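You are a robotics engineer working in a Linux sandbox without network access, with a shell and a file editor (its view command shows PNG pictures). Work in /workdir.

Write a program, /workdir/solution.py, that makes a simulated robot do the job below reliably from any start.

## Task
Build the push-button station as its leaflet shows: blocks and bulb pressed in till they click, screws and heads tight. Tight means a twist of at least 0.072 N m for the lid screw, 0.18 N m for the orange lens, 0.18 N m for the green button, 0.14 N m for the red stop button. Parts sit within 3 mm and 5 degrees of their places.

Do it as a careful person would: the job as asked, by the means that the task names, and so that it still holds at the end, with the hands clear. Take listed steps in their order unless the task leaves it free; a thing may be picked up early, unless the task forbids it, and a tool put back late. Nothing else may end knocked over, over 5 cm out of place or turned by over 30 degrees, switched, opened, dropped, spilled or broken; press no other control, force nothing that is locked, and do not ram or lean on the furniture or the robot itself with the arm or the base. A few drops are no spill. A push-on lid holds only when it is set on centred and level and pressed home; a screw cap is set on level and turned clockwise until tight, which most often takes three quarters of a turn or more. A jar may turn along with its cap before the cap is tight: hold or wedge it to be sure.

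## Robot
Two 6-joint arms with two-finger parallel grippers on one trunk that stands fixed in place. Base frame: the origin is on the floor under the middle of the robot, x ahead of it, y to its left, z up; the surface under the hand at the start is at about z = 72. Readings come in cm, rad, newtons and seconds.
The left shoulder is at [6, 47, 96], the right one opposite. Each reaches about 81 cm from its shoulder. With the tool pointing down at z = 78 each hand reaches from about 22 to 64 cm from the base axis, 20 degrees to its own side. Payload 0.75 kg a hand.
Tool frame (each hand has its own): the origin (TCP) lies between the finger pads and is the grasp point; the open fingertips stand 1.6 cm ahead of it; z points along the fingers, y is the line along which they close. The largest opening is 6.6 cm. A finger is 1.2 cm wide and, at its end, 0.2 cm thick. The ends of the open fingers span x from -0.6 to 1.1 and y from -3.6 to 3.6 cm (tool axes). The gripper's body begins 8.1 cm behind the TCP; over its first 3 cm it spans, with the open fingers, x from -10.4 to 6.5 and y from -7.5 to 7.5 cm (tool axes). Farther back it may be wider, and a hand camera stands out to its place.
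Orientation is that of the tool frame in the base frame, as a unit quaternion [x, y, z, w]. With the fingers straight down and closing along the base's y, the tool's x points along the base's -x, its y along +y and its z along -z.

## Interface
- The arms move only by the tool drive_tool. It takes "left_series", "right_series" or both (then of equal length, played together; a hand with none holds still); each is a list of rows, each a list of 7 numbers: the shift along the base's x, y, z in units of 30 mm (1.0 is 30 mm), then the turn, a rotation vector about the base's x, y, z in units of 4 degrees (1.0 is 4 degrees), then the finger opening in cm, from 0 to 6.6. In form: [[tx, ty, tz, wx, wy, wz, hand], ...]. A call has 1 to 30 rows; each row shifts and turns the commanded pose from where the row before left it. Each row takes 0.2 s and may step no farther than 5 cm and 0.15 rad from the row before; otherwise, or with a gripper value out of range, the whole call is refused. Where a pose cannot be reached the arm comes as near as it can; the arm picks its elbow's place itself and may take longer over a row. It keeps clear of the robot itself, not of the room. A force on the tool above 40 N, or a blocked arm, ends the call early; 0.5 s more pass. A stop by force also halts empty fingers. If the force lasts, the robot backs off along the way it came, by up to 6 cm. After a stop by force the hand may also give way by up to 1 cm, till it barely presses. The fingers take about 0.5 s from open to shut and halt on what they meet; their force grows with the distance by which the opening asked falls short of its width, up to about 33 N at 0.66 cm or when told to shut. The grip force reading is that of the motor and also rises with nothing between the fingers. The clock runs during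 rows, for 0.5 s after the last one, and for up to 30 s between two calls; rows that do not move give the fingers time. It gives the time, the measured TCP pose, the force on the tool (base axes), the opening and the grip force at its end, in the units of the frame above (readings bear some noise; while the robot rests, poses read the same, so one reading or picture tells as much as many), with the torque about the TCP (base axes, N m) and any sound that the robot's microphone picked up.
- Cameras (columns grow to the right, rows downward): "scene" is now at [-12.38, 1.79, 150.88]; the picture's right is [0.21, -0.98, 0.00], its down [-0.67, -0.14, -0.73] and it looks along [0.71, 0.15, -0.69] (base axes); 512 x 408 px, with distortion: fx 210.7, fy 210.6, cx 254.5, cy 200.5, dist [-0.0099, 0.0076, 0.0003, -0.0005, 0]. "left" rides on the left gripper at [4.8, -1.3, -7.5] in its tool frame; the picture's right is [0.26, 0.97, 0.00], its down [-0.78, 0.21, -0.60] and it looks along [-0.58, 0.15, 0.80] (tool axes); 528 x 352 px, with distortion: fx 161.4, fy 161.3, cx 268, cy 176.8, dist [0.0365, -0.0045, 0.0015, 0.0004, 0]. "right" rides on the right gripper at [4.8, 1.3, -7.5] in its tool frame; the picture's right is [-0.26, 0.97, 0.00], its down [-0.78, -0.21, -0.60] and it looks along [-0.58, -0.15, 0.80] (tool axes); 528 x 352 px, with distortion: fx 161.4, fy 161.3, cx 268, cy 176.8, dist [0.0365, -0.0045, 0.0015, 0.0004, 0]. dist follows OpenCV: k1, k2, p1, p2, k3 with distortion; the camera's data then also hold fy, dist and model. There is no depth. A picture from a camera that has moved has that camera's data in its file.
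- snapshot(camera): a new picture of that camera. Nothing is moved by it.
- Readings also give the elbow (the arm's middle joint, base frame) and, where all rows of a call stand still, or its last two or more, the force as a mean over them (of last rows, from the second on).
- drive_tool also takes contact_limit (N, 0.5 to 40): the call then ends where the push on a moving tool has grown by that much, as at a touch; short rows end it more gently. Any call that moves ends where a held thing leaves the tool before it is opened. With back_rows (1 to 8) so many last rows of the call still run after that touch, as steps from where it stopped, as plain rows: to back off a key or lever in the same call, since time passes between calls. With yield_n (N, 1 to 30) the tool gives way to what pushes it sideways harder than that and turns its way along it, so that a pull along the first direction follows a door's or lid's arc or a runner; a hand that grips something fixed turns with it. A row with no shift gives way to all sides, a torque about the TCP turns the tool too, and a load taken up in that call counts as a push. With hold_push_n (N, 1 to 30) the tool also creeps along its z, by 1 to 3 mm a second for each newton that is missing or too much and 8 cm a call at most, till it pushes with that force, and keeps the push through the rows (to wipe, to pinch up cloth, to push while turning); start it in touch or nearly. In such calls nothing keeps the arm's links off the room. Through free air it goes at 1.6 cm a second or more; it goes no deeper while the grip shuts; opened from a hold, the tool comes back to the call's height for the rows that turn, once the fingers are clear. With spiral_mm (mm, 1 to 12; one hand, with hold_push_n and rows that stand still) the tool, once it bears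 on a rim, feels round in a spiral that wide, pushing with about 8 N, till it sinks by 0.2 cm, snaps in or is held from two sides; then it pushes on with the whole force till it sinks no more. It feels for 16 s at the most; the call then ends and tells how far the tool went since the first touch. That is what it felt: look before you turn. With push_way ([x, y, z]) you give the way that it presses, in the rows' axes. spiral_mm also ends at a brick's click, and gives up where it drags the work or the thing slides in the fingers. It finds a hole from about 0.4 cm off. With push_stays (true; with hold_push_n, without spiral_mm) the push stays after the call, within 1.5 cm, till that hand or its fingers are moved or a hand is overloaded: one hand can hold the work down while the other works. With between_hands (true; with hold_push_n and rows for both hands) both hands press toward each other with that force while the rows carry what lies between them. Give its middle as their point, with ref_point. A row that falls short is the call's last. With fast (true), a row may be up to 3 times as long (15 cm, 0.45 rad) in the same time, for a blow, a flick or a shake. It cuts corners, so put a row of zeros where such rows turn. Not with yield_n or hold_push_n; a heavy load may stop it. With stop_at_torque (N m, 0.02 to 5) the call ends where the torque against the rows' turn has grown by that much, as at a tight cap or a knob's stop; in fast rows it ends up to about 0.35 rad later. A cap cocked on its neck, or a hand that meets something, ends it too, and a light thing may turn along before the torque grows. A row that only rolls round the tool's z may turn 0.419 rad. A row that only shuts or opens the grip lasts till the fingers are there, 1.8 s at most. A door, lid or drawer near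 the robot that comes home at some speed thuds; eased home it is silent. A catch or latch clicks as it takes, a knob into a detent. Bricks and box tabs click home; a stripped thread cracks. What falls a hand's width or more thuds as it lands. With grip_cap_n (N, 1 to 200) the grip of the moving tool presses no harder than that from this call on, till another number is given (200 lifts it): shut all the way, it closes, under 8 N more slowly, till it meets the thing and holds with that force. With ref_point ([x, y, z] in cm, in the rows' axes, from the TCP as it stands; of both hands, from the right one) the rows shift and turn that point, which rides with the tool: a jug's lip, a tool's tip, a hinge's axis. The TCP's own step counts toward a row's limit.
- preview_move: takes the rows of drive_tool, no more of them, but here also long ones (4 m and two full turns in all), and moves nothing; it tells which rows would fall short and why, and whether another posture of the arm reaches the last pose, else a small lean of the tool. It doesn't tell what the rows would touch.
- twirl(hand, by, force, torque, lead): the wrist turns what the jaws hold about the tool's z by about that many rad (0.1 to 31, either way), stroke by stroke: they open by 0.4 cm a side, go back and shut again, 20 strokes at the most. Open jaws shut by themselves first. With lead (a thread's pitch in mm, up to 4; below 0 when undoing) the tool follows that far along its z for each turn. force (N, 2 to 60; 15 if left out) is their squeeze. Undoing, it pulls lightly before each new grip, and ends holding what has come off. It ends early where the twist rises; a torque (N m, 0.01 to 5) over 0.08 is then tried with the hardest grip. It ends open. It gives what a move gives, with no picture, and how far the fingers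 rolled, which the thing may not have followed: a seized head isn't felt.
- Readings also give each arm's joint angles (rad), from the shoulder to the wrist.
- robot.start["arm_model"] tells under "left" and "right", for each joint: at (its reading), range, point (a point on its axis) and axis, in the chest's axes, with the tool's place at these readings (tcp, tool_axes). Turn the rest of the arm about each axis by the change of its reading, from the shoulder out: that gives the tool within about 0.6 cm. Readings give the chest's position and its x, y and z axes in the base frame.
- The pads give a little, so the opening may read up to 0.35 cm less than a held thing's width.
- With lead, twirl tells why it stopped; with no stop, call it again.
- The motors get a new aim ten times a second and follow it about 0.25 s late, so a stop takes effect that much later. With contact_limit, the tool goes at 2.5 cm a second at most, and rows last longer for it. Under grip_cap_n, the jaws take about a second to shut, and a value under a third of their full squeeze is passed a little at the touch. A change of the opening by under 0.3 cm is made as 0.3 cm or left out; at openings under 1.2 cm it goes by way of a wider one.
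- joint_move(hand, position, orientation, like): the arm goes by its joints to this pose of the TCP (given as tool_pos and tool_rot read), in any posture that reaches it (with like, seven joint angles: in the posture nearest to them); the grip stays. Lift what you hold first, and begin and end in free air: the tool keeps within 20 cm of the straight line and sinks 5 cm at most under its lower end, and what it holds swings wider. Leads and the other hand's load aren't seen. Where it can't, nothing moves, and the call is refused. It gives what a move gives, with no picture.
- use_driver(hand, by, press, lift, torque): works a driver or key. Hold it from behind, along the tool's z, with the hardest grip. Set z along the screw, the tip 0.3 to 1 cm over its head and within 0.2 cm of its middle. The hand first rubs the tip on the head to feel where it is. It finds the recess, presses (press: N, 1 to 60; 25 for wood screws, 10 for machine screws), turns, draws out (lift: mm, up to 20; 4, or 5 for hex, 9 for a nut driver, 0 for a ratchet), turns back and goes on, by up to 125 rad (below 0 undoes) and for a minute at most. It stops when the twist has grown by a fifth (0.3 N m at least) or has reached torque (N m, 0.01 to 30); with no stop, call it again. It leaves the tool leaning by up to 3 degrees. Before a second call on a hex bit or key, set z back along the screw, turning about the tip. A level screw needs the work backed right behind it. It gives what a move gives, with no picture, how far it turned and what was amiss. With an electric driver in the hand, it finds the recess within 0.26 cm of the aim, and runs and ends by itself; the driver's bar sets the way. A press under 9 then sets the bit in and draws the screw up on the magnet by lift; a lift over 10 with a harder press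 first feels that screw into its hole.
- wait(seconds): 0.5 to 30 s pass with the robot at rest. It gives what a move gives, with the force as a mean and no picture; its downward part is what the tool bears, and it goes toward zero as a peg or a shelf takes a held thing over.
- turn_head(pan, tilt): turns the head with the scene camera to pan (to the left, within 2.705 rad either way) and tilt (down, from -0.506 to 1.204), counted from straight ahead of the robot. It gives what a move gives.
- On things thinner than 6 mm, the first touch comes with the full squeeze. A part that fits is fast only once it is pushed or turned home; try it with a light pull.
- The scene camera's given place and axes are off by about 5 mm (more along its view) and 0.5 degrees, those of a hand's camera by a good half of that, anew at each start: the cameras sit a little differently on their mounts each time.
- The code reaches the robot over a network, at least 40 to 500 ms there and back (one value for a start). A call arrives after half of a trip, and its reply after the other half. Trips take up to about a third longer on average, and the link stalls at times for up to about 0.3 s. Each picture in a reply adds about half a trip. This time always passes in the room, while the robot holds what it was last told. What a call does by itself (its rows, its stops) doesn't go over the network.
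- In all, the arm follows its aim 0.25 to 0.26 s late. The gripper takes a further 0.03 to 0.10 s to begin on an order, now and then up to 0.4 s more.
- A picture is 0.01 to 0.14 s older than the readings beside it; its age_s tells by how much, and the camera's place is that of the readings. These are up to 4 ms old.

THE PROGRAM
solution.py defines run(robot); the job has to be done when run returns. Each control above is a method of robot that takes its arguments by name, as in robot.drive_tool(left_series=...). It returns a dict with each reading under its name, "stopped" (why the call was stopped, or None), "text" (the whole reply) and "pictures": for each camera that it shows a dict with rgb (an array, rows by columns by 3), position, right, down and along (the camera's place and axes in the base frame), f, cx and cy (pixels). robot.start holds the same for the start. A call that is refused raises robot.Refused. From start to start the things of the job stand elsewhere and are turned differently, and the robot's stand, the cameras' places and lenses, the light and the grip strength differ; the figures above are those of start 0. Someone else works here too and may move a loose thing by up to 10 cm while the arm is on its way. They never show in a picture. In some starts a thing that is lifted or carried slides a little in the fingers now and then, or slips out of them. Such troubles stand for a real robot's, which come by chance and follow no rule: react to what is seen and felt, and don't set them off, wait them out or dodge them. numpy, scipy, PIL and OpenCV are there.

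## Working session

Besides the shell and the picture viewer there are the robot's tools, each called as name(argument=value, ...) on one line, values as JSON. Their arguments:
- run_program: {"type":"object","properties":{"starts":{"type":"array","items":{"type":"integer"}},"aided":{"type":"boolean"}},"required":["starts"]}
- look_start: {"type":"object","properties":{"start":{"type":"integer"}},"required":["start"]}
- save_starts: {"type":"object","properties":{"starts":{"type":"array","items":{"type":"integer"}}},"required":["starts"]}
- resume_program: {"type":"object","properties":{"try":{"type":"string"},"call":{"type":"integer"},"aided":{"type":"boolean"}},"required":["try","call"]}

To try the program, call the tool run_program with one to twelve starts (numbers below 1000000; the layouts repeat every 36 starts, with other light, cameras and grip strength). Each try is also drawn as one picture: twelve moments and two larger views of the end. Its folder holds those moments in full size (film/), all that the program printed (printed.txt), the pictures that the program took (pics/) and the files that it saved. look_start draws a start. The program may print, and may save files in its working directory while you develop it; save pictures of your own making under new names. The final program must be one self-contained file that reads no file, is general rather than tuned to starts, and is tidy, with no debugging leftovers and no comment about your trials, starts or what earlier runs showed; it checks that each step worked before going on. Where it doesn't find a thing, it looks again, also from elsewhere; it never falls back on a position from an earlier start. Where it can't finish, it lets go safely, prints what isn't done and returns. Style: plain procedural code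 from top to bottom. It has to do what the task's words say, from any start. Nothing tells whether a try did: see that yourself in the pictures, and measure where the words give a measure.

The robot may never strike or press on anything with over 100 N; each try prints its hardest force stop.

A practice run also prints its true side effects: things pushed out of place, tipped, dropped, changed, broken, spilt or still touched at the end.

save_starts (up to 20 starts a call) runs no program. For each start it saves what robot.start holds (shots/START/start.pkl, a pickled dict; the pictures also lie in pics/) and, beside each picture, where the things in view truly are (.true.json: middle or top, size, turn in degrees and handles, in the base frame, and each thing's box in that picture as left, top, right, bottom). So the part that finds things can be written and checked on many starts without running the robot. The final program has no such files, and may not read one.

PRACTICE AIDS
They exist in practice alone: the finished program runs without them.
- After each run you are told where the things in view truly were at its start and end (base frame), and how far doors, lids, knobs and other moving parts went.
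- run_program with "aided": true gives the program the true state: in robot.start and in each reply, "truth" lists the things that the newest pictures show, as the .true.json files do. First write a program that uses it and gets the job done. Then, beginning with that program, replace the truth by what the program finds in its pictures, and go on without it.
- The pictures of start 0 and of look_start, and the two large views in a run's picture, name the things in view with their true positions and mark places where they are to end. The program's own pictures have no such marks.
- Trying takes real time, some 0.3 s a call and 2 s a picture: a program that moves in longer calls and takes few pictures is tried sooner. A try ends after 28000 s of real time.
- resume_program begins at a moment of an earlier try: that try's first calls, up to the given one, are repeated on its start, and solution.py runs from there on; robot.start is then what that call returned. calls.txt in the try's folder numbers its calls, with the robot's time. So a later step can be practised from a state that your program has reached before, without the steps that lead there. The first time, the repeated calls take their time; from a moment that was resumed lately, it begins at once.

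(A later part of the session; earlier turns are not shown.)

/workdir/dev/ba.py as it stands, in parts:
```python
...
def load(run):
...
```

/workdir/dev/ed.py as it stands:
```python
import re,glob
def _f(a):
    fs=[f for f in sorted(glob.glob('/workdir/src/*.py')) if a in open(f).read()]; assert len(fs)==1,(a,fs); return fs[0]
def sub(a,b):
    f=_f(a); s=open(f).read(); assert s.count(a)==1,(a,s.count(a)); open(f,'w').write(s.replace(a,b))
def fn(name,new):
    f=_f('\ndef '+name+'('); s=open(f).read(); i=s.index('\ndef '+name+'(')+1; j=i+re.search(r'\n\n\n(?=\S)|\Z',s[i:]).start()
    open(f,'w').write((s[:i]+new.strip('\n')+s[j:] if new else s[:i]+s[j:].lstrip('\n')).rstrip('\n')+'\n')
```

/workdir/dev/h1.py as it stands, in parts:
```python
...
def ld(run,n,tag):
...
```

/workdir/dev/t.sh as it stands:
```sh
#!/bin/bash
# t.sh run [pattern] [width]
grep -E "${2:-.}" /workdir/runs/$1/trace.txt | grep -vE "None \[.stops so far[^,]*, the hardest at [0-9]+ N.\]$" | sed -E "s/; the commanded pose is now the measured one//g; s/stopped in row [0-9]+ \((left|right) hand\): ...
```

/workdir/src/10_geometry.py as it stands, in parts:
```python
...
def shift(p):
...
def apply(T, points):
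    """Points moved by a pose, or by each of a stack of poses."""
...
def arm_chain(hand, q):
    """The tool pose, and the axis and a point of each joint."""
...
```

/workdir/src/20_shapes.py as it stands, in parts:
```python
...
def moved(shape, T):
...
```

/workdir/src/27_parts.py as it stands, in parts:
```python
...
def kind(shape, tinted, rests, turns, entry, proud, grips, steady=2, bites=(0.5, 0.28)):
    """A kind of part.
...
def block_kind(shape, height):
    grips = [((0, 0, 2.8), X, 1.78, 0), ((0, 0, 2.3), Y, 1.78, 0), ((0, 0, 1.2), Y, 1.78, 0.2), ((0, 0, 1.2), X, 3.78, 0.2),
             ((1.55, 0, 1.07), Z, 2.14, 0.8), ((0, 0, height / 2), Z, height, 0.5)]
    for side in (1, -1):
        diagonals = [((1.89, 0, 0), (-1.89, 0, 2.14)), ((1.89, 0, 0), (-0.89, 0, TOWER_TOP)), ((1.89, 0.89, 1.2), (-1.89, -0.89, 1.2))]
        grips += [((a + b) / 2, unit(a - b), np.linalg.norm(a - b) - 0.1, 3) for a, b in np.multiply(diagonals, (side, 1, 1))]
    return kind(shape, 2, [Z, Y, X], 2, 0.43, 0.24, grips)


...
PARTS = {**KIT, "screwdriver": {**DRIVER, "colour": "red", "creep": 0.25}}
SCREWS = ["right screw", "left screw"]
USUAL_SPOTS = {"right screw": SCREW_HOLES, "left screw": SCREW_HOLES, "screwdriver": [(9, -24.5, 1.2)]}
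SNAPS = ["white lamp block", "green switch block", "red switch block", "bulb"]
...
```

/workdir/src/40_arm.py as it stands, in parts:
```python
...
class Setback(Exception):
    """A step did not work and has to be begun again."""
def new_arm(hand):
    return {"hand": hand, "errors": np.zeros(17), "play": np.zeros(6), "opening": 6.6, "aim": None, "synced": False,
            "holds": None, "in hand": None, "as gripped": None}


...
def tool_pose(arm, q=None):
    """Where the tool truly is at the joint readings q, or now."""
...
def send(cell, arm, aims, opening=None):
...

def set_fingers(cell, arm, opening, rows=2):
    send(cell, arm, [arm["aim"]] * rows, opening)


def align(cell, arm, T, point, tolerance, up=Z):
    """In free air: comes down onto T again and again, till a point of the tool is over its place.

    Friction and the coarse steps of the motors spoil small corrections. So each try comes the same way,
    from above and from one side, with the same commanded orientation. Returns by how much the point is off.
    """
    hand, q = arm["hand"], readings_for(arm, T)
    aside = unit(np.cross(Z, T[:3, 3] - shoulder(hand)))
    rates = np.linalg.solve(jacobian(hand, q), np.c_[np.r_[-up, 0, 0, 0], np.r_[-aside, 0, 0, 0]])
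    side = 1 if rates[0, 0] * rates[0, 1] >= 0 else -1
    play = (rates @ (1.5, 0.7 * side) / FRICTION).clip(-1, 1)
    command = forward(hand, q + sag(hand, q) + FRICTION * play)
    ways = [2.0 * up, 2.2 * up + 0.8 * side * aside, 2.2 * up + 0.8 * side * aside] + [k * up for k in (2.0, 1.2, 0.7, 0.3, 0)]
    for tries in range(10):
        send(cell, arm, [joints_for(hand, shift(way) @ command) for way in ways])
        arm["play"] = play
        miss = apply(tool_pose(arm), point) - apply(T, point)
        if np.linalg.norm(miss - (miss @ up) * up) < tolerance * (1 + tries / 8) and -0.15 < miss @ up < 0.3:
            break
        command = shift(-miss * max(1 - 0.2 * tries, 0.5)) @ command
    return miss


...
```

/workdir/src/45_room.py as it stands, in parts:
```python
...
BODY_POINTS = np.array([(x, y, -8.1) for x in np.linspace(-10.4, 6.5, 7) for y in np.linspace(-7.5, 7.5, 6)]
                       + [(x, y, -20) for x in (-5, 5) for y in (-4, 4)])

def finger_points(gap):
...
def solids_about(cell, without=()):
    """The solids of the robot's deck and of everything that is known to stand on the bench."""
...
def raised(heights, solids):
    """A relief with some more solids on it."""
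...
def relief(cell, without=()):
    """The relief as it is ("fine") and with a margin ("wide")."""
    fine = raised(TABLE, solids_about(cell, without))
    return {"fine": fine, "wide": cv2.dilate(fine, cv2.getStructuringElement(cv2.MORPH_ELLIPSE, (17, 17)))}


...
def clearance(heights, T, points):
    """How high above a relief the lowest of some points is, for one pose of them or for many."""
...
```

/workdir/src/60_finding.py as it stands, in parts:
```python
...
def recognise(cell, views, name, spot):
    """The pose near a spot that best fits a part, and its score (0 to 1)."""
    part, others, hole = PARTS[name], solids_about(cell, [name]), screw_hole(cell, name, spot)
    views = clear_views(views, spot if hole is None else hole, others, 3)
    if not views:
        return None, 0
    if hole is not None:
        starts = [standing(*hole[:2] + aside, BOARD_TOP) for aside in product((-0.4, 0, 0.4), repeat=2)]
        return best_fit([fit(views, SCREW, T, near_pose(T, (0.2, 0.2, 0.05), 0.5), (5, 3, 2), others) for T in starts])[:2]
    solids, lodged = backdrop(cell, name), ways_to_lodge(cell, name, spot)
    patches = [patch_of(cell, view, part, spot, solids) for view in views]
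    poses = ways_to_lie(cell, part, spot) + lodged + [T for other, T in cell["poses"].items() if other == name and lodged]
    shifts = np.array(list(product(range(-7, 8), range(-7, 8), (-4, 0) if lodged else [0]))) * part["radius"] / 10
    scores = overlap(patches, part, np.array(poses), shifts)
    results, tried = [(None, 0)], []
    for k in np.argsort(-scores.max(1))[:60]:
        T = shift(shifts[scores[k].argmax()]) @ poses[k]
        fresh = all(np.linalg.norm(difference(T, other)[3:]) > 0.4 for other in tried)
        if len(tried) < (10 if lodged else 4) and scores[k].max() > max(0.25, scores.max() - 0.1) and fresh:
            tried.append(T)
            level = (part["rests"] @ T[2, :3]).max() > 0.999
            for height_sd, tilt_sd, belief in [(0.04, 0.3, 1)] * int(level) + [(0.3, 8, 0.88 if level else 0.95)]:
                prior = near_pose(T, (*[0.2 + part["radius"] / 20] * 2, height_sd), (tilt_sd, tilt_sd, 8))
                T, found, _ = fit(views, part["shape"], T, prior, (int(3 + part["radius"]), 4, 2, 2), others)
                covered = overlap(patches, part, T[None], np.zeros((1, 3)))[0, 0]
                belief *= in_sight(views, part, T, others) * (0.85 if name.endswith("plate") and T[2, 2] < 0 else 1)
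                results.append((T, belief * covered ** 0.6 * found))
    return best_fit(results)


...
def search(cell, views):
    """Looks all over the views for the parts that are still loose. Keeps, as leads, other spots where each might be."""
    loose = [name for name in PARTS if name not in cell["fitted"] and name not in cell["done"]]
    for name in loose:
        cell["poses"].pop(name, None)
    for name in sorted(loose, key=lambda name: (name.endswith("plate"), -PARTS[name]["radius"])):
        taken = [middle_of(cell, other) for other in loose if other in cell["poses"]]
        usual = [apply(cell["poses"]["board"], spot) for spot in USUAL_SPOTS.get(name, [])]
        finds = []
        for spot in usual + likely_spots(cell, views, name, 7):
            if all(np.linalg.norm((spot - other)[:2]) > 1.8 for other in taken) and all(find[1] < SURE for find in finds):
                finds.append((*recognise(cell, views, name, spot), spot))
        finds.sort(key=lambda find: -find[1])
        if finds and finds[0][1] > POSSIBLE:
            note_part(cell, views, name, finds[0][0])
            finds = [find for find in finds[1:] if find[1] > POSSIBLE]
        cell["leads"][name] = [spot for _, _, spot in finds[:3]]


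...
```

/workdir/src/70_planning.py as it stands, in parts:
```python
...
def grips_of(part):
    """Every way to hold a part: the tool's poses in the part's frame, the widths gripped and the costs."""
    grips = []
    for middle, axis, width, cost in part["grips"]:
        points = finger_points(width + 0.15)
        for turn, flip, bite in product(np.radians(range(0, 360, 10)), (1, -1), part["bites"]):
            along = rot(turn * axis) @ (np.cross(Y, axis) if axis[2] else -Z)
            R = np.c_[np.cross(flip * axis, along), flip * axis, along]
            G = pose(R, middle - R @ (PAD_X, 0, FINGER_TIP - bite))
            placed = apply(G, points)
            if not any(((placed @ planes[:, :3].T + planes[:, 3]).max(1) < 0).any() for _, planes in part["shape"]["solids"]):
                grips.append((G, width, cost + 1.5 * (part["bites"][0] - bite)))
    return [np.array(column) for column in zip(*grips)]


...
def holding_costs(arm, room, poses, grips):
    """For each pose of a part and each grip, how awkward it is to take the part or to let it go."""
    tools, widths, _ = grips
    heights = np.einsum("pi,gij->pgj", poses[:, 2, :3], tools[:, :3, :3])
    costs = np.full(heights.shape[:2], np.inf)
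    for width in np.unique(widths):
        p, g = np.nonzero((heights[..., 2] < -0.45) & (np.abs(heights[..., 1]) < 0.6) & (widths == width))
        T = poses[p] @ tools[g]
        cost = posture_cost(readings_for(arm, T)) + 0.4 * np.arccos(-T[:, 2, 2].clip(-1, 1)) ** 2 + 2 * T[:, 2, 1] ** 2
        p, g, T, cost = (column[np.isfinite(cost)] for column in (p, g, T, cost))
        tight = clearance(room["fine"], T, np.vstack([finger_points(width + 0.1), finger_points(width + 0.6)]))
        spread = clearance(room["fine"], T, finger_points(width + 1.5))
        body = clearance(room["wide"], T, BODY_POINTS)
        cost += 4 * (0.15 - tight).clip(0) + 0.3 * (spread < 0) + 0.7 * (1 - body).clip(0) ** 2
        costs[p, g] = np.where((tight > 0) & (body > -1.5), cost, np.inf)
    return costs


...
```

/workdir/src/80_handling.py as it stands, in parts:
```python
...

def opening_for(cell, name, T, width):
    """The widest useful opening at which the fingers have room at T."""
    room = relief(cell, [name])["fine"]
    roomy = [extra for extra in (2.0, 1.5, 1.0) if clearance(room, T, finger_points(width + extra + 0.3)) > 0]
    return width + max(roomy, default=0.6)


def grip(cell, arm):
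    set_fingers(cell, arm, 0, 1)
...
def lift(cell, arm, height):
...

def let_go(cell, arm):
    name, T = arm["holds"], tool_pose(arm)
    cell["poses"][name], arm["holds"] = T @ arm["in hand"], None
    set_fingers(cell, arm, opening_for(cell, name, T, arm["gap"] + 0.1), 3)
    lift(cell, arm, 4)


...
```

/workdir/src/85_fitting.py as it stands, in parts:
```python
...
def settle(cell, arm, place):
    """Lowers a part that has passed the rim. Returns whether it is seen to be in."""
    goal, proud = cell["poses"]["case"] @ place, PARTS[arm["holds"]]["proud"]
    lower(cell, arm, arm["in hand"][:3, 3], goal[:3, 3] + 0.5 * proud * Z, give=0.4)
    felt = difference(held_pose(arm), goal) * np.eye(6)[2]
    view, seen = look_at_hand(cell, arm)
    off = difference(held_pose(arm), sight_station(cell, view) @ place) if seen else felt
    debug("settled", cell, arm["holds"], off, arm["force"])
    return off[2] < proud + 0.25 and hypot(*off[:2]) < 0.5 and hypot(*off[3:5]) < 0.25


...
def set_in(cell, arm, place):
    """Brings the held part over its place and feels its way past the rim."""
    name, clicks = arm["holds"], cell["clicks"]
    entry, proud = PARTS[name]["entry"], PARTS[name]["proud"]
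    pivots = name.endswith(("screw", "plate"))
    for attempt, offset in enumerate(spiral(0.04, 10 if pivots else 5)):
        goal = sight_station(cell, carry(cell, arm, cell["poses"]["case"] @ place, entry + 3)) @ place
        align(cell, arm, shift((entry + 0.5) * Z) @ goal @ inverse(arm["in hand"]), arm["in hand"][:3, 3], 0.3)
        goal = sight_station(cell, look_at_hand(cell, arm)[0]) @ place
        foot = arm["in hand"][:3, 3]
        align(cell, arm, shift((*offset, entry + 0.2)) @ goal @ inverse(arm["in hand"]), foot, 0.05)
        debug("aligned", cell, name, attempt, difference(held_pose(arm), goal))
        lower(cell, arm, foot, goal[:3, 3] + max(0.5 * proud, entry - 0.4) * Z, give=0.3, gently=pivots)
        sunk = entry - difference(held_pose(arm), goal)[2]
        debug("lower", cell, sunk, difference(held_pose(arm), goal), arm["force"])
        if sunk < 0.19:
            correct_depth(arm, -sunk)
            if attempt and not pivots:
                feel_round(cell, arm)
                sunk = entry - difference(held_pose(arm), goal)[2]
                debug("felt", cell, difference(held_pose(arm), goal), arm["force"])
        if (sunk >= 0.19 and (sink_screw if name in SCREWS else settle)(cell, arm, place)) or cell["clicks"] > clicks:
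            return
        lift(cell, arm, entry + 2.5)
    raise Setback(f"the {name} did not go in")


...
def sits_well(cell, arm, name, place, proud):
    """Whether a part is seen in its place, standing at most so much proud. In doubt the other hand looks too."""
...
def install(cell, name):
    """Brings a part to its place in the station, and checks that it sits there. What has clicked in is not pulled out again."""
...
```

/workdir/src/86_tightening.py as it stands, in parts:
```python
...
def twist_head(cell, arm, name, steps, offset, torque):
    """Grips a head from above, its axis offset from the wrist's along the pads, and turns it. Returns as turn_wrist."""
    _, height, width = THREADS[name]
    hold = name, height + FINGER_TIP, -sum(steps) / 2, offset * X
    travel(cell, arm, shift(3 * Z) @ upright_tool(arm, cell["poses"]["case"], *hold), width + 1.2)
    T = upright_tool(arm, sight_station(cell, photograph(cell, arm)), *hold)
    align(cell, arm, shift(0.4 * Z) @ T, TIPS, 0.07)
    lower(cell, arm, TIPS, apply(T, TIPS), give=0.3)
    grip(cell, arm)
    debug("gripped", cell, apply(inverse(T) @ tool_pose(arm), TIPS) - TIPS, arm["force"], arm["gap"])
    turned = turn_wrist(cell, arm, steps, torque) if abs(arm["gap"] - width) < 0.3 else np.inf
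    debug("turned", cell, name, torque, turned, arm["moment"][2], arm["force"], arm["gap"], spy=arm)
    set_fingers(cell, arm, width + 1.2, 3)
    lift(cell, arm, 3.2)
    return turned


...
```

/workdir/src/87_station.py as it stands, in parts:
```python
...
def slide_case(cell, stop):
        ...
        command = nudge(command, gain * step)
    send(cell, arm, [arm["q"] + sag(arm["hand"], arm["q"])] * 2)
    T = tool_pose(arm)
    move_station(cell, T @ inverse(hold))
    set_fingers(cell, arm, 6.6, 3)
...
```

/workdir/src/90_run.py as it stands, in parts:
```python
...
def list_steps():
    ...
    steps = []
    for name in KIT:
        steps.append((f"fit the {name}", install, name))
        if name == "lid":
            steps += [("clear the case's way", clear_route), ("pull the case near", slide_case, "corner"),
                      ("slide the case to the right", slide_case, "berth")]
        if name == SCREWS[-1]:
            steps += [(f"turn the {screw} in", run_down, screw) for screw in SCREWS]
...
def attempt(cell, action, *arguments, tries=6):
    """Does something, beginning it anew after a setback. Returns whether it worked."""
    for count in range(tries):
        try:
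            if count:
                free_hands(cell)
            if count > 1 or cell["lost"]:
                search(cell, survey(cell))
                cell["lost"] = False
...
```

```bash
cd /workdir; dev/t.sh 040_start28 CHECKP 80; cat dev/s9.py | head -30; nproc; free -m; grep -h "meet the robot\|on the other arm\|out of reach" runs/*/trace.txt | grep -v SETB | sed -E 's/.*\((row [0-9]+: )?//; s/; short.*//' | sort | uniq -c; grep -c "out of reach" runs/*/trace.txt | grep -v ":0"
```

```text
[0 0s] CHECKPOINT fit the white lamp block cpu 0 real 0
[130 254s] CHECKPOINT fit the green switch block cpu 14 real 395
[204 387s] CHECKPOINT fit the red switch block cpu 18 real 662
[346 668s] CHECKPOINT fit the bulb cpu 29 real 1148
[403 787s] CHECKPOINT fit the lid cpu 33 real 1537
[458 893s] CHECKPOINT clear the case's way cpu 34 real 1783
[596 1158s] CHECKPOINT pull the case near cpu 40 real 2195
[620 1199s] CHECKPOINT slide the case to the right cpu 40 real 2304
[646 1243s] CHECKPOINT fit the right screw cpu 41 real 2452
[700 1327s] CHECKPOINT fit the left screw cpu 42 real 2607
[767 1433s] CHECKPOINT turn the right screw in cpu 44 real 2830
[841 1602s] CHECKPOINT turn the left screw in cpu 45 real 3358
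[913 1769s] CHECKPOINT tighten the screws cpu 47 real 3844
[1040 2001s] CHECKPOINT put the screwdriver back cpu 54 real 4417
[1046 2015s] CHECKPOINT fit the black plate cpu 54 real 4434
[1117 2144s] CHECKPOINT fit the white plate cpu 57 real 4679
[1190 2275s] CHECKPOINT fit the red plate cpu 61 real 4931
[1263 2409s] CHECKPOINT fit the green button cpu 64 real 5288
[1304 2481s] CHECKPOINT tighten the green button cpu 67 real 5539
[1377 2609s] CHECKPOINT fit the orange lens cpu 68 real 6060
[1419 2682s] CHECKPOINT tighten the orange lens cpu 70 real 6282
[1480 2812s] CHECKPOINT fit the red stop button cpu 71 real 6579
[1518 2877s] CHECKPOINT tighten the red stop button cpu 74 real 6732
[1578 2996s] CHECKPOINT slide the case to the middle cpu 75 real 7029
[1603 3033s] CHECKPOINT push the case back cpu 75 real 7158
[1634 3083s] CHECKPOINT end cpu 76 real 7345
from p1 import *
ims=[]
for run in sys.argv[1:]:
  for f in sorted(glob.glob(f'/workdir/runs/{run}/dbg/*check_all.pkl')):
    n=int(f.split('/')[-1][:4]); vs,cell,a,truth=lda(run,n,'check')
    if a[0] not in SCREWS: continue
    v,T=ld(run,n,'check'); others=solids_about(cell,[a[0]])
    st=edges_found([*map(steely,vs)],SCREW,T,others)
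    print(run,n,a[0],round(a[1],2),a[2][:3],round(st,2))
    for v in vs: ims.append(draw(v,[],sc=6,crop=(apply(T,3.8*Z),13),text=f'{run[-2:]} {n}'))
grid(ims,9)
2
               total        used        free      shared  buff/cache   available
Mem:            3987         349        3588          13         286        3638
Swap:              0           0           0
      1 1 is at the shoulder)
      1 hand on the other arm); the commanded pose is now the measured one']
      6 the arm can't take that pose from this posture
      5 the arm would meet the robot's body
runs/034_start9/trace.txt:4
runs/035_start17/trace.txt:8
runs/035_start22/trace.txt:4
runs/040_start2/trace.txt:10
```

```bash
cd /workdir/dev; cat p1.py | head -12; python - <<'EOF'
from h1 import *
cell=pickle.load(open('/workdir/runs/040_start2/ck/255.pkl','rb')); arm=cell['arms']['right']; room=relief(cell)
for n in (238,241,245,249,253):
    v,T=ld('040_start2',n,'hand'); q=v['q']; F,ax,pts=arm_chain('right',q)
    print(n,'q',q,'tcp',F[:3,3],'x',F[:3,0],'z',F[:3,2],'wrist',pts[3],'elbow',pts[2],'clear',clearance(room['wide'],F,BODY_POINTS),clearance(room['fine'],F,BODY_POINTS))
P=apply(F,BODY_POINTS); print(P[np.argsort(P[:,2])[:6]],P[-4:])
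EOF
grep "out of reach" ../runs/03[45]_start*/trace.txt | grep -v SETB | cut -c1-260
```

```text
from h1 import *
def lda(run,n,tag):
    vs,cell,a,truth=pickle.load(open(f'/workdir/runs/{run}/dbg/{n:04d}_{tag}_all.pkl','rb'))
    for v in vs: v['tone']=light_of(v['rgb'])
    return vs,cell,a,truth
if __name__=='__main__':
    run,n=sys.argv[1],int(sys.argv[2]); vs,cell,a,truth=lda(run,n,'inspect'); name,spot=a[0],a[2]
    T,sc=recognise(cell,vs,name,spot); print(name,sc,T); cell['poses'][name]=T; p=PARTS[name]
    room=relief(cell,[name]); g=grips_of(p)
    for arm in cell['arms'].values():
        c=holding_costs(arm,room,np.array(alike(p,T)),g); print(arm['hand'],len(g[0]),np.isfinite(c).sum(),c.min())
    im=np.uint8(((room['fine']-72)*60).clip(0,255)); c=((spot[:2]-MAP_CORNER)/MAP_STEP).astype(int)
238 q [ 1.177  0.529  2.148 -1.523  0.782 -0.575] tcp [ 34.12  -15.939  79.112] x [ 0.648 -0.057  0.759] z [ 0.76  -0.004 -0.649] wrist [ 18.929 -15.862  92.082] elbow [ 13.774 -28.278 118.902] clear 4.16642480705363 4.16642480705363
241 q [ 1.178  0.447  2.142 -1.403  0.802 -0.72 ] tcp [ 34.127 -16.098  81.871] x [ 0.653 -0.059  0.755] z [ 0.755 -0.029 -0.655] wrist [ 19.042 -15.521  94.951] elbow [ 13.015 -30.069 120.487] clear 7.128273414178352 7.128273414178352
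245 q [ 1.179  0.344  2.145 -1.308  0.826 -0.869] tcp [ 34.046 -16.248  85.342] x [ 0.653 -0.046  0.756] z [ 0.756 -0.031 -0.654] wrist [ 18.95  -15.634  98.408] elbow [ 11.996 -32.476 122.24 ] clear 10.66727388361376 10.66727388361376
249 q [ 1.183  0.279  2.141 -1.232  0.857 -0.984] tcp [ 33.813 -16.576  87.552] x [ 0.657 -0.028  0.753] z [ 0.752 -0.043 -0.657] wrist [ 18.786 -15.708 100.684] elbow [ 11.289 -34.058 123.203] clear 1.674010563632848 12.985680683716637
253 q [ 1.183  0.284  2.145 -1.235  0.853 -0.982] tcp [ 33.742 -16.691  87.214] x [ 0.66  -0.021  0.751] z [ 0.75  -0.046 -0.66 ] wrist [ 18.77  -15.781 100.405] elbow [ 11.352 -33.916 123.123] clear 1.4192468667305462 12.647908891511307
[[ 21.165  -8.612  84.648]
 [ 21.021 -11.609  84.691]
 [ 20.877 -14.605  84.734]
 [ 20.732 -17.601  84.776]
 [ 20.588 -20.597  84.819]
 [ 20.444 -23.593  84.862]] [[ 15.642 -11.68   96.611]
 [ 15.258 -19.67   96.725]
 [ 22.244 -11.89  104.119]
 [ 21.86  -19.88  104.233]]
../runs/034_start9/trace.txt:[1752 3318s] NOTE drive_tool None ['right hand out of reach, approached as far as the arm can: row 17 (row 17: joint 6 at its end (1 is at the shoulder); short by 0.5 cm and 0.017 rad)']
../runs/034_start9/trace.txt:[1754 3320s] NOTE drive_tool None ["right hand out of reach, approached as far as the arm can: row 5 (row 5: the arm can't take that pose from this posture; short by 0.8 cm and 0.0 rad)"]
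../runs/035_start17/trace.txt:[717 1112s] NOTE drive_tool None ["right hand out of reach, approached as far as the arm can: row 18 (row 18: the arm can't take that pose from this posture; short by 0.6 cm and 0.052 rad)"]
../runs/035_start17/trace.txt:[719 1114s] NOTE drive_tool None ["right hand out of reach, approached as far as the arm can: row 1 (row 1: the arm can't take that pose from this posture; short by 0.3 cm and 0.0 rad)"]
../runs/035_start17/trace.txt:[721 1116s] NOTE drive_tool None ["right hand out of reach, approached as far as the arm can: row 2 (row 2: the arm can't take that pose from this posture; short by 0.5 cm and 0.0 rad)"]
../runs/035_start17/trace.txt:[723 1118s] NOTE drive_tool None ["right hand out of reach, approached as far as the arm can: row 2 (row 2: the arm can't take that pose from this posture; short by 0.5 cm and 0.0 rad)"]
../runs/035_start22/trace.txt:[457 797s] NOTE drive_tool None ["right hand out of reach, approached as far as the arm can: row 22 (row 22: the arm can't take that pose from this posture; short by 1.0 cm and 0.052 rad)"]
```

View /workdir/runs/040_start2/film.png

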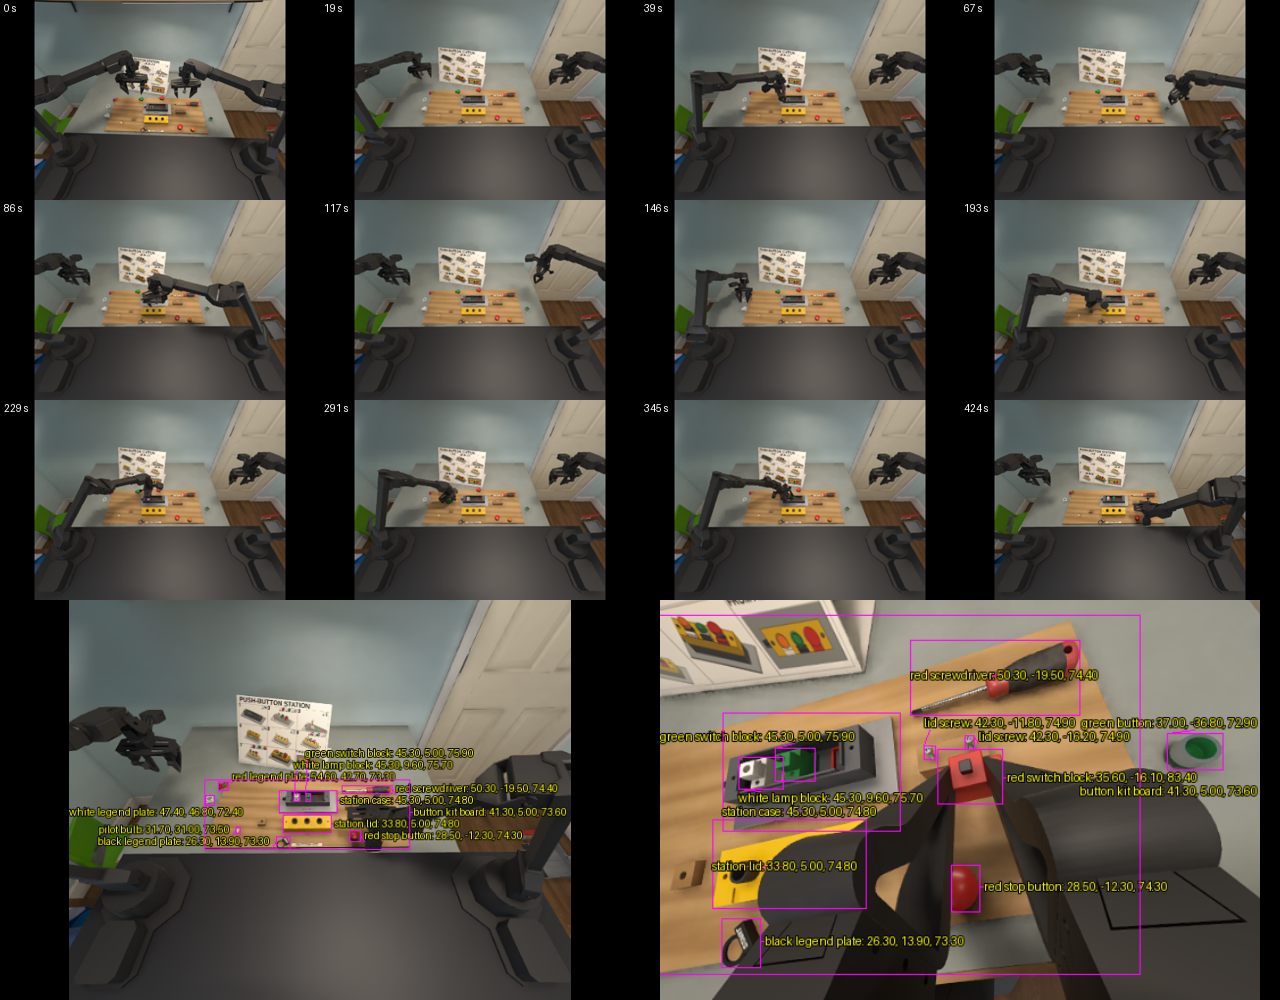

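```bash
cd /workdir/dev; python - <<'EOF'
from ed import *
sub('''                       + [(x, y, -20) for x in (-5, 5) for y in (-4, 4)])''',
'''                       + list(product((-10.4, 6.5), (-7.5, 0, 7.5), [-11.1])) + list(product((-5, 5), (-4, 4), [-20])))''')
sub('''    fine = raised(TABLE, solids_about(cell, without))
''','''    fine = raised(TABLE, solids_about(cell, without) + moved(DECK, shift(2.5 * Z))["solids"])
''')
# shunning
sub('''"holds": None, "in hand": None, "as gripped": None}''','''"holds": None, "in hand": None, "as gripped": None, "shunned": []}''')
sub('''    """For each pose of a part and each grip, how awkward it is to take the part or to let it go."""''',
'''    """For each pose of a part and each grip, how awkward it is to take the part or to let it go.

    Poses in which the step has already met a setback count as more awkward.
    """''')
sub('''        costs[p, g] = np.where((tight > 0)''','''        cost += sum(0.6 * (np.abs(T - shunned)[:, :3] < (0.3, 0.3, 0.3, 6)).all((1, 2)) for shunned in arm["shunned"])
        costs[p, g] = np.where((tight > 0)''')
sub('''    for count in range(tries):
        try:
            if count:
''','''    for count in range(tries):
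        for arm in cell["arms"].values():
            arm["shunned"] = [*arm["shunned"], tool_pose(arm)] if count else []
        try:
            if count:
''')
# align guard
sub('''            break
        command = shift(-miss''','''            break
        if miss @ up > 0.3 and arm["force"] @ up > 14:
            raise Setback(f"the {hand} hand has met something on its way down")
        command = shift(-miss''')
# relax
sub('''def set_fingers(cell, arm, opening, rows=2):''','''def relax(cell, arm):
    """Takes the strain off the arm, so that it does not spring aside as the fingers open."""
    send(cell, arm, [arm["q"] + sag(arm["hand"], arm["q"])] * 2)
    arm["play"] = np.zeros(6)


def set_fingers(cell, arm, opening, rows=2):''')
sub('''    send(cell, arm, [arm["q"] + sag(arm["hand"], arm["q"])] * 2)
    T = tool_pose(arm)
    move_station''','''    relax(cell, arm)
    T = tool_pose(arm)
    move_station''')
sub('''def let_go(cell, arm):
    name, T''','''def let_go(cell, arm):
    relax(cell, arm)
    name, T''')
sub('''    set_fingers(cell, arm, width + 1.2, 3)
    lift(cell, arm, 3.2)''','''    relax(cell, arm)
    set_fingers(cell, arm, width + 1.2, 3)
    lift(cell, arm, 3.2)''')
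fn('opening_for','''
def opening_for(cell, name, T, width):
    """An opening at which the fingers, at T, stand well clear both of a part and of its neighbours."""
    room, extra = relief(cell, [name])["fine"], 0.6
    while extra < 1.9 and clearance(room, T, finger_points(width + 1.5 * extra + 0.4)) > 0:
        extra += 0.2
    return width + extra
''')
sub('''goal[:3, 3] + 0.5 * proud * Z, give=0.4)''','''goal[:3, 3] + 0.5 * proud * Z, give=0.4, gently=arm["holds"] in PLATES)''')
sub('''SCREWS = ["right screw", "left screw"]
''','''SCREWS, PLATES = ["right screw", "left screw"], ["black plate", "white plate", "red plate"]
''')
sub('''    pivots = name.endswith(("screw", "plate"))''','''    pivots = name in SCREWS + PLATES''')
sub('''(0.85 if name.endswith("plate") and''','''(0.85 if name in PLATES and''')
sub('''(name.endswith("plate"), -PARTS''','''(name in PLATES, -PARTS''')
open('/workdir/src/85_fitting.py','a').write('''

def keep_straight(cell, name):
    """Fits a plate anew if the work on its neighbours has shifted it."""
    place = cell["fitted"].get(name)
    if place is None or not sits_well(cell, cell["arms"]["right"], name, place, PARTS[name]["proud"]):
        cell["fitted"].pop(name, None)
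        install(cell, name)
''')
sub('''    for name in KIT:
        steps.append((f"fit the {name}", install, name))
''','''    for name in KIT:
        if name in HEADS:
            plate = PLATES[list(HEADS).index(name)]
            steps.append((f"keep the {plate} straight", keep_straight, plate))
        steps.append((f"fit the {name}", install, name))
''')
# block grips
sub('''grips = [((0, 0, 2.8), X, 1.78, 0),''','''grips = [((0, 0, 2.95), X, 1.78, 0),''')
sub('''    return kind(shape, 2, [Z, Y, X], 2, 0.43, 0.24, grips)''','''    return {**kind(shape, 2, [Z, Y, X], 2, 0.43, 0.24, grips), "margin": 0.2}''')
sub('''        points = finger_points(width + 0.15)
''','''        points = np.array([finger_points(width + 0.15), finger_points(width + 0.8)])
        margins = [[0], [part.get("margin", -1)]]
''')
sub('''.max(1) < 0).any() for _, planes in part["shape"]["solids"]):
                grips.append''','''.max(2) < margins).any() for _, planes in part["shape"]["solids"]):
                grips.append''')
EOF
python - <<'EOF'
from base import *
import collections
g=grips_of(SWITCH); 
print(sorted(collections.Counter((round(w,2),tuple(np.abs(G[:3,1]).round(1))) for G,w in zip(g[0],g[1])).items()))
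print(sorted({(round(np.degrees(np.arccos(-G[2,2]))),round(c,2)) for G,w,c in zip(*g) if w==1.78 and abs(G[0,1])>.9}))
EOF
SRC=/tmp/src_038 python - <<'EOF'
from base import *
import collections
g=grips_of(SWITCH); 
print(sorted(collections.Counter((round(w,2),tuple(np.abs(G[:3,1]).round(1))) for G,w in zip(g[0],g[1])).items()))
print(sorted({(round(np.degrees(np.arccos(-G[2,2]))),round(c,2)) for G,w,c in zip(*g) if w==1.78 and abs(G[0,1])>.9}))
EOF
```

```text
[((np.float64(1.78), (np.float64(0.0), np.float64(1.0), np.float64(0.0))), 288), ((np.float64(1.78), (np.float64(1.0), np.float64(0.0), np.float64(0.0))), 36), ((np.float64(2.14), (np.float64(0.0), np.float64(0.0), np.float64(1.0))), 10), ((np.float64(3.78), (np.float64(0.0), np.float64(0.0), np.float64(1.0))), 144), ((np.float64(3.78), (np.float64(1.0), np.float64(0.0), np.float64(0.0))), 144), ((np.float64(4.08), (np.float64(0.9), np.float64(0.4), np.float64(0.0))), 288), ((np.float64(4.2), (np.float64(0.6), np.float64(0.0), np.float64(0.8))), 288), ((np.float64(4.24), (np.float64(0.9), np.float64(0.0), np.float64(0.5))), 288)]
[(0, np.float64(0.0)), (0, np.float64(0.33)), (10, np.float64(0.0)), (10, np.float64(0.33)), (20, np.float64(0.33)), (30, np.float64(0.33)), (40, np.float64(0.33)), (50, np.float64(0.33)), (60, np.float64(0.33)), (70, np.float64(0.33))]
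[((np.float64(1.78), (np.float64(0.0), np.float64(1.0), np.float64(0.0))), 288), ((np.float64(1.78), (np.float64(1.0), np.float64(0.0), np.float64(0.0))), 46), ((np.float64(2.14), (np.float64(0.0), np.float64(0.0), np.float64(1.0))), 46), ((np.float64(3.78), (np.float64(0.0), np.float64(0.0), np.float64(1.0))), 144), ((np.float64(3.78), (np.float64(1.0), np.float64(0.0), np.float64(0.0))), 144), ((np.float64(4.08), (np.float64(0.9), np.float64(0.4), np.float64(0.0))), 288), ((np.float64(4.2), (np.float64(0.6), np.float64(0.0), np.float64(0.8))), 288), ((np.float64(4.24), (np.float64(0.9), np.float64(0.0), np.float64(0.5))), 288)]
[(0, np.float64(0.0)), (0, np.float64(0.33)), (10, np.float64(0.0)), (10, np.float64(0.33)), (20, np.float64(0.0)), (20, np.float64(0.33)), (30, np.float64(0.33)), (40, np.float64(0.33)), (50, np.float64(0.33)), (60, np.float64(0.33)), (70, np.float64(0.0)), (70, np.float64(0.33)), (80, np.float64(0.33))]
```

```bash
cd /workdir && wc -l src/* && ls dev && cat solution.py && free -m && ls runs 2>/dev/null | tail -5; ls
```

```text
     9 src/00_head.py
   115 src/10_geometry.py
    86 src/20_shapes.py
    89 src/25_kit.py
    71 src/27_parts.py
   166 src/30_vision.py
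   217 src/40_arm.py
    77 src/45_room.py
   220 src/50_survey.py
   294 src/60_finding.py
   110 src/70_planning.py
   163 src/80_handling.py
   179 src/85_fitting.py
    58 src/86_tightening.py
    87 src/87_station.py
   125 src/88_driver.py
    79 src/90_run.py
  2145 total
__pycache__
a1.py
a2.py
a3.py
a4.py
a5.py
a6.py
a7.py
ba.py
base.py
build.py
c1.py
c2.py
cell_13.pkl
cell_24.pkl
cell_32.pkl
cov.py
d1.py
d1.sh
d2.py
d3.py
d4.py
d5.py
d6.py
d7.py
d8.py
devrun.py
dim.py
dims2.json
dims_new.json
e1.py
ed.py
ex.py
f1.py
f2.py
h1.py
h2.py
kin.py
l1.py
l2.py
m.py
m2.py
mdl.py
mont.py
ov.py
p1.py
p2.py
p3.py
p4.py
rs.py
rs2.py
s1.py
s10.py
s11.py
s12.py
s13.py
s2.py
s3.py
s4.py
s5.py
s6.py
s7.py
s8.py
s9.py
show.py
shp.py
t.sh
tr.py
tr2.py
tr3.py
w1.py
z1.py
import sys; sys.path.insert(0,'/workdir/dev')
from devrun import *
def run(robot):
    whole(robot)
               total        used        free      shared  buff/cache   available
Mem:            3987         357        3502          13         364        3629
Swap:              0           0           0
040_start2
040_start24
040_start26
040_start28
040_start5
dev
pics
runs
shots
solution.py
src
src_old
start0
v
```

```bash
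cd /workdir && cat src/00_head* src/90_run* && cat dev/devrun.py dev/build.py
```

```text
"""Builds the push-button station: blocks, bulb, lid, screws, legend plates and heads, in the leaflet's order."""

from itertools import product
from math import acos, atan2, cos, hypot, pi, radians, sin

import cv2
import numpy as np
from scipy.spatial import ConvexHull
from scipy.spatial.transform import Rotation
# ---------------------------------------------------------------- the job

def list_steps():
    """The steps of the job in the leaflet's order, each as its wording, its action and the action's arguments."""
    steps = []
    for name in KIT:
        if name in HEADS:
            plate = PLATES[list(HEADS).index(name)]
            steps.append((f"keep the {plate} straight", keep_straight, plate))
        steps.append((f"fit the {name}", install, name))
        if name == "lid":
            steps += [("clear the case's way", clear_route), ("pull the case near", slide_case, "corner"),
                      ("slide the case to the right", slide_case, "berth")]
        if name == SCREWS[-1]:
            steps += [(f"turn the {screw} in", run_down, screw) for screw in SCREWS]
            steps += [("tighten the screws", drive_screws), ("put the screwdriver back", put_driver_back)]
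        if name in HEADS:
            steps.append((f"tighten the {name}", tighten, name))
    return steps + [("slide the case to the middle", slide_case, "corner"), ("push the case back", slide_case, "home")]


def free_hands(cell):
    """Lays aside what the hands hold and lifts them clear."""
    for arm in cell["arms"].values():
        if arm["holds"] and arm["gap"] > 0.2:
            lift(cell, arm, 4)
            look_at_hand(cell, arm)
            if arm["holds"] == "screwdriver" and "driver's rest" in cell:
                lay_driver_down(cell, arm)
            else:
                lay_aside(cell, arm)
        elif tool_pose(arm)[2, 3] < BOARD_TOP + 15:
            set_fingers(cell, arm, max(arm["opening"], arm["gap"] + 1), 3)
            lift(cell, arm, 6)
        arm["holds"] = None


def attempt(cell, action, *arguments, tries=6):
    """Does something, beginning it anew after a setback. Returns whether it worked."""
    for count in range(tries):
        for arm in cell["arms"].values():
            arm["shunned"] = [*arm["shunned"], tool_pose(arm)] if count else []
        try:
            if count:
                free_hands(cell)
            if count > 1 or cell["lost"]:
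                search(cell, survey(cell))
                cell["lost"] = False
            action(cell, *arguments)
            return True
        except (Setback, cell["robot"].Refused) as trouble:
            print(f"Setback: {trouble}")
            debug("SETBACK", cell, trouble)
    return False


def stand_clear(cell):
    free_hands(cell)
    for arm in cell["arms"].values():
        park(cell, arm)


def new_cell(robot):
    cell = {"robot": robot, "arms": {hand: new_arm(hand) for hand in SIDE}, "poses": {}, "fitted": {}, "done": [],
            "leads": {}, "clicks": 0, "clicked": [], "lanes": [], "lost": True}
    take_readings(cell, robot.start)
    return cell


def run(robot):
    cell, steps = new_cell(robot), list_steps()
    while steps and attempt(cell, *steps[0][1:]):
        steps.pop(0)
    if len(steps) > 2 and "route" in cell and attempt(cell, free_hands):
        if all(attempt(cell, *step[1:]) for step in steps[-2:]):
            del steps[-2:]
    attempt(cell, stand_clear)
    for step in steps:
        print(f"Not done: {step[0]}")
"dev harness: logs calls, keeps views"
import base
from base import *
T0=os.times().elapsed
class Spy:
    def __init__(s,robot,n=0): s._r=robot; s.Refused=robot.Refused; s.start=robot.start; s.truth={}; s.f=open('trace.txt','w'); s.n=n; s.clock=0; s.note(robot.start); s.last=robot.start
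    def note(s,r):
        for t in r.get('truth',[]): s.truth[t['name']+(str(round(t['centre'][1])) if t['name']=='lid screw' else '')]=t
        s.clock=r.get('clock',s.clock)
    def __getattr__(s,name):
        def call(**kw):
            s.n+=1
            try: r=getattr(s._r,name)(**kw)
            except s.Refused as e: s.log('REFUSED',name,e); raise
            s.note(r); s.last=r
            notes=[l for l in r['text'].split('\n') if l and not l.startswith(('clock','left_','right_','chest','head pan','left joints','right joints','taken','truth'))]
            if notes or r.get('stopped'): s.log('NOTE',name,r.get('stopped'),notes)
            return r
        return call
    def log(s,*a): print(f'[{s.n} {s.clock:.0f}s]',*[round(float(x),3) if isinstance(x,(float,np.floating)) else x for x in a],file=s.f,flush=True)
def slim(v): return {k:x for k,x in v.items() if k not in('tone','tints','open')}
def debug(tag,cell,*a,dump=None,spy=None):
    r=cell['robot']
    if spy and 'truth' in r.start:
        r.snapshot(camera=spy['hand']); spot=cell['poses'][a[0]][:3,3]
        a=(*a,[(t['centre'][2],t['yaw']-r.truth['station case']['yaw']) for t in r.last['truth'] if np.linalg.norm((t['centre']-spot)[:2])<2.5 and t['name'][-4:]==a[0][-4:]])
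    if a and isinstance(a[0],dict) and 'rgb' in a[0]:
        os.makedirs('dbg',exist_ok=True); v,sh,T=a[:3]; a=a[3:]
        px=project(v,apply(T,sh['edges'][:,:3]))[0].clip(0,(528,352)); c=(px.min(0)+px.max(0))/2; h=int(np.ptp(px,axis=0).max()/2+14)
        im=draw(v,[(sh,T)],sc=max(1,round(200/h)),crop=(c,h)); im=cv2.resize(im,(360,360),interpolation=cv2.INTER_AREA)
        cv2.putText(im,f'{r.n} {tag}',(4,14),0,0.5,(0,255,255),1); cv2.imwrite(f'dbg/{r.n:04d}_{tag}.png',im)
        pickle.dump((slim(v),T),open(f'dbg/{r.n:04d}_{tag}.pkl','wb'))
    if dump: os.makedirs('dbg',exist_ok=True); pickle.dump(([slim(v) for v in dump],{k:v for k,v in cell.items() if k!='robot'},a,r.truth),open(f'dbg/{r.n:04d}_{tag}_all.pkl','wb'))
    r.log(tag,*a)
base.debug=debug
def checkpoint(cell,tag=''):
    r=cell['robot']; os.makedirs('ck',exist_ok=True); pickle.dump({k:v for k,v in cell.items() if k!='robot'},open(f'ck/{r.n}.pkl','wb')); r.log('CHECKPOINT',tag,'cpu %.0f real %.0f'%(time.process_time(),os.times().elapsed-T0))
base.checkpoint=checkpoint
def begin(robot,ck=None):
    if robot.start['clock']>0:
        start=os.getcwd().split('_')[-1]; best=None
        for f in sorted(glob.glob(f'/workdir/runs/*_{start}/ck/*.pkl')):
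            run=os.path.dirname(os.path.dirname(f)); n=int(os.path.basename(f)[:-4])
            if not os.path.exists(run+'/calls.txt'): continue
            t=[float(l.split()[1]) for l in open(run+'/calls.txt') if l.split()[0]==str(n)]
            if t and (best is None or abs(t[0]-robot.start['clock'])<=best[0]): best=(abs(t[0]-robot.start['clock']),f,n)
        cell=pickle.load(open(best[1],'rb')); cell['robot']=Spy(robot,best[2]); cell['robot'].log('RESUMED',best); return cell
    return new_cell(Spy(robot))
def whole(robot,steps=None,upto=None,tries=3):
    cell=begin(robot); steps=steps or list_steps(); cell.setdefault('step',0); base.print=lambda *a:None
    while cell['step']<len(steps[:upto]):
        w,*a=steps[cell['step']]; checkpoint(cell,w)
        if not attempt(cell,*a,tries=tries): print('FAILED',w); debug('FAILED',cell,w); break
        cell['step']+=1
    attempt(cell,stand_clear,tries=2); checkpoint(cell,'end'); return cell
def start_no(): return int(os.getcwd().split('start')[-1].split('_')[0])
def inject(names,share=0.5):
    "opens the fingers part way through the first travel with each of these parts"
    names=list(names); real=base.travel
    def travel(cell,arm,T,opening=None):
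        if arm['holds'] in names:
            names.remove(arm['holds']); S=tool_pose(arm); real(cell,arm,nudge(S,share*difference(T,S)))
            gap=arm['gap']; set_fingers(cell,arm,gap+1.5,3); set_fingers(cell,arm,0,3); debug('INJECTED',cell,arm['holds'],held_pose(arm)[:3,3])
            raise Setback('injected drop')
        real(cell,arm,T,opening)
    base.travel=travel
import glob,re,ast,sys
parts=[]
for f in sorted(glob.glob('/workdir/src/*.py')):
    parts.append(''.join(l for l in open(f) if not re.match(r'\s*(debug|checkpoint)\(',l)).strip('\n'))
s='\n\n\n'.join(parts)+'\n'
tree=ast.parse(s)
out=sys.argv[1] if len(sys.argv)>1 else '/workdir/solution.py'
open(out,'w').write(s)
names=[n.name for n in tree.body if isinstance(n,(ast.FunctionDef,ast.ClassDef))]+[x.id for n in tree.body if isinstance(n,ast.Assign) for t in n.targets for x in ast.walk(t) if isinstance(x,ast.Name)]+[a.name for n in tree.body if isinstance(n,ast.ImportFrom) for a in n.names]
loads={x.id for x in ast.walk(tree) if isinstance(x,ast.Name) and isinstance(x.ctx,ast.Load)}
print('unused globals',[n for n in names if n not in loads and n!='run'])
import builtins
for fn in tree.body:
    if isinstance(fn,ast.FunctionDef):
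        st={x.id for x in ast.walk(fn) if isinstance(x,ast.Name) and isinstance(x.ctx,ast.Store)}|{a.arg for x in ast.walk(fn) if isinstance(x,ast.arguments) for a in x.args+x.kwonlyargs+[y for y in (x.vararg,x.kwarg) if y]}|{x.name for x in ast.walk(fn) if isinstance(x,(ast.FunctionDef,ast.ExceptHandler)) and x is not fn and x.name}
        ld={x.id for x in ast.walk(fn) if isinstance(x,ast.Name) and isinstance(x.ctx,ast.Load)}
        if st-ld-{'_'}: print(fn.name,'unused',st-ld-{'_'})
        und=ld-st-set(names)-set(dir(builtins))-{'np','cv2'}
        if und: print(fn.name,'UNDEFINED',und)
        if (st&set(names)): print(fn.name,'shadows',st&set(names))
print(len(s.split('\n')),'lines; longest',max(map(len,s.split('\n'))))
```

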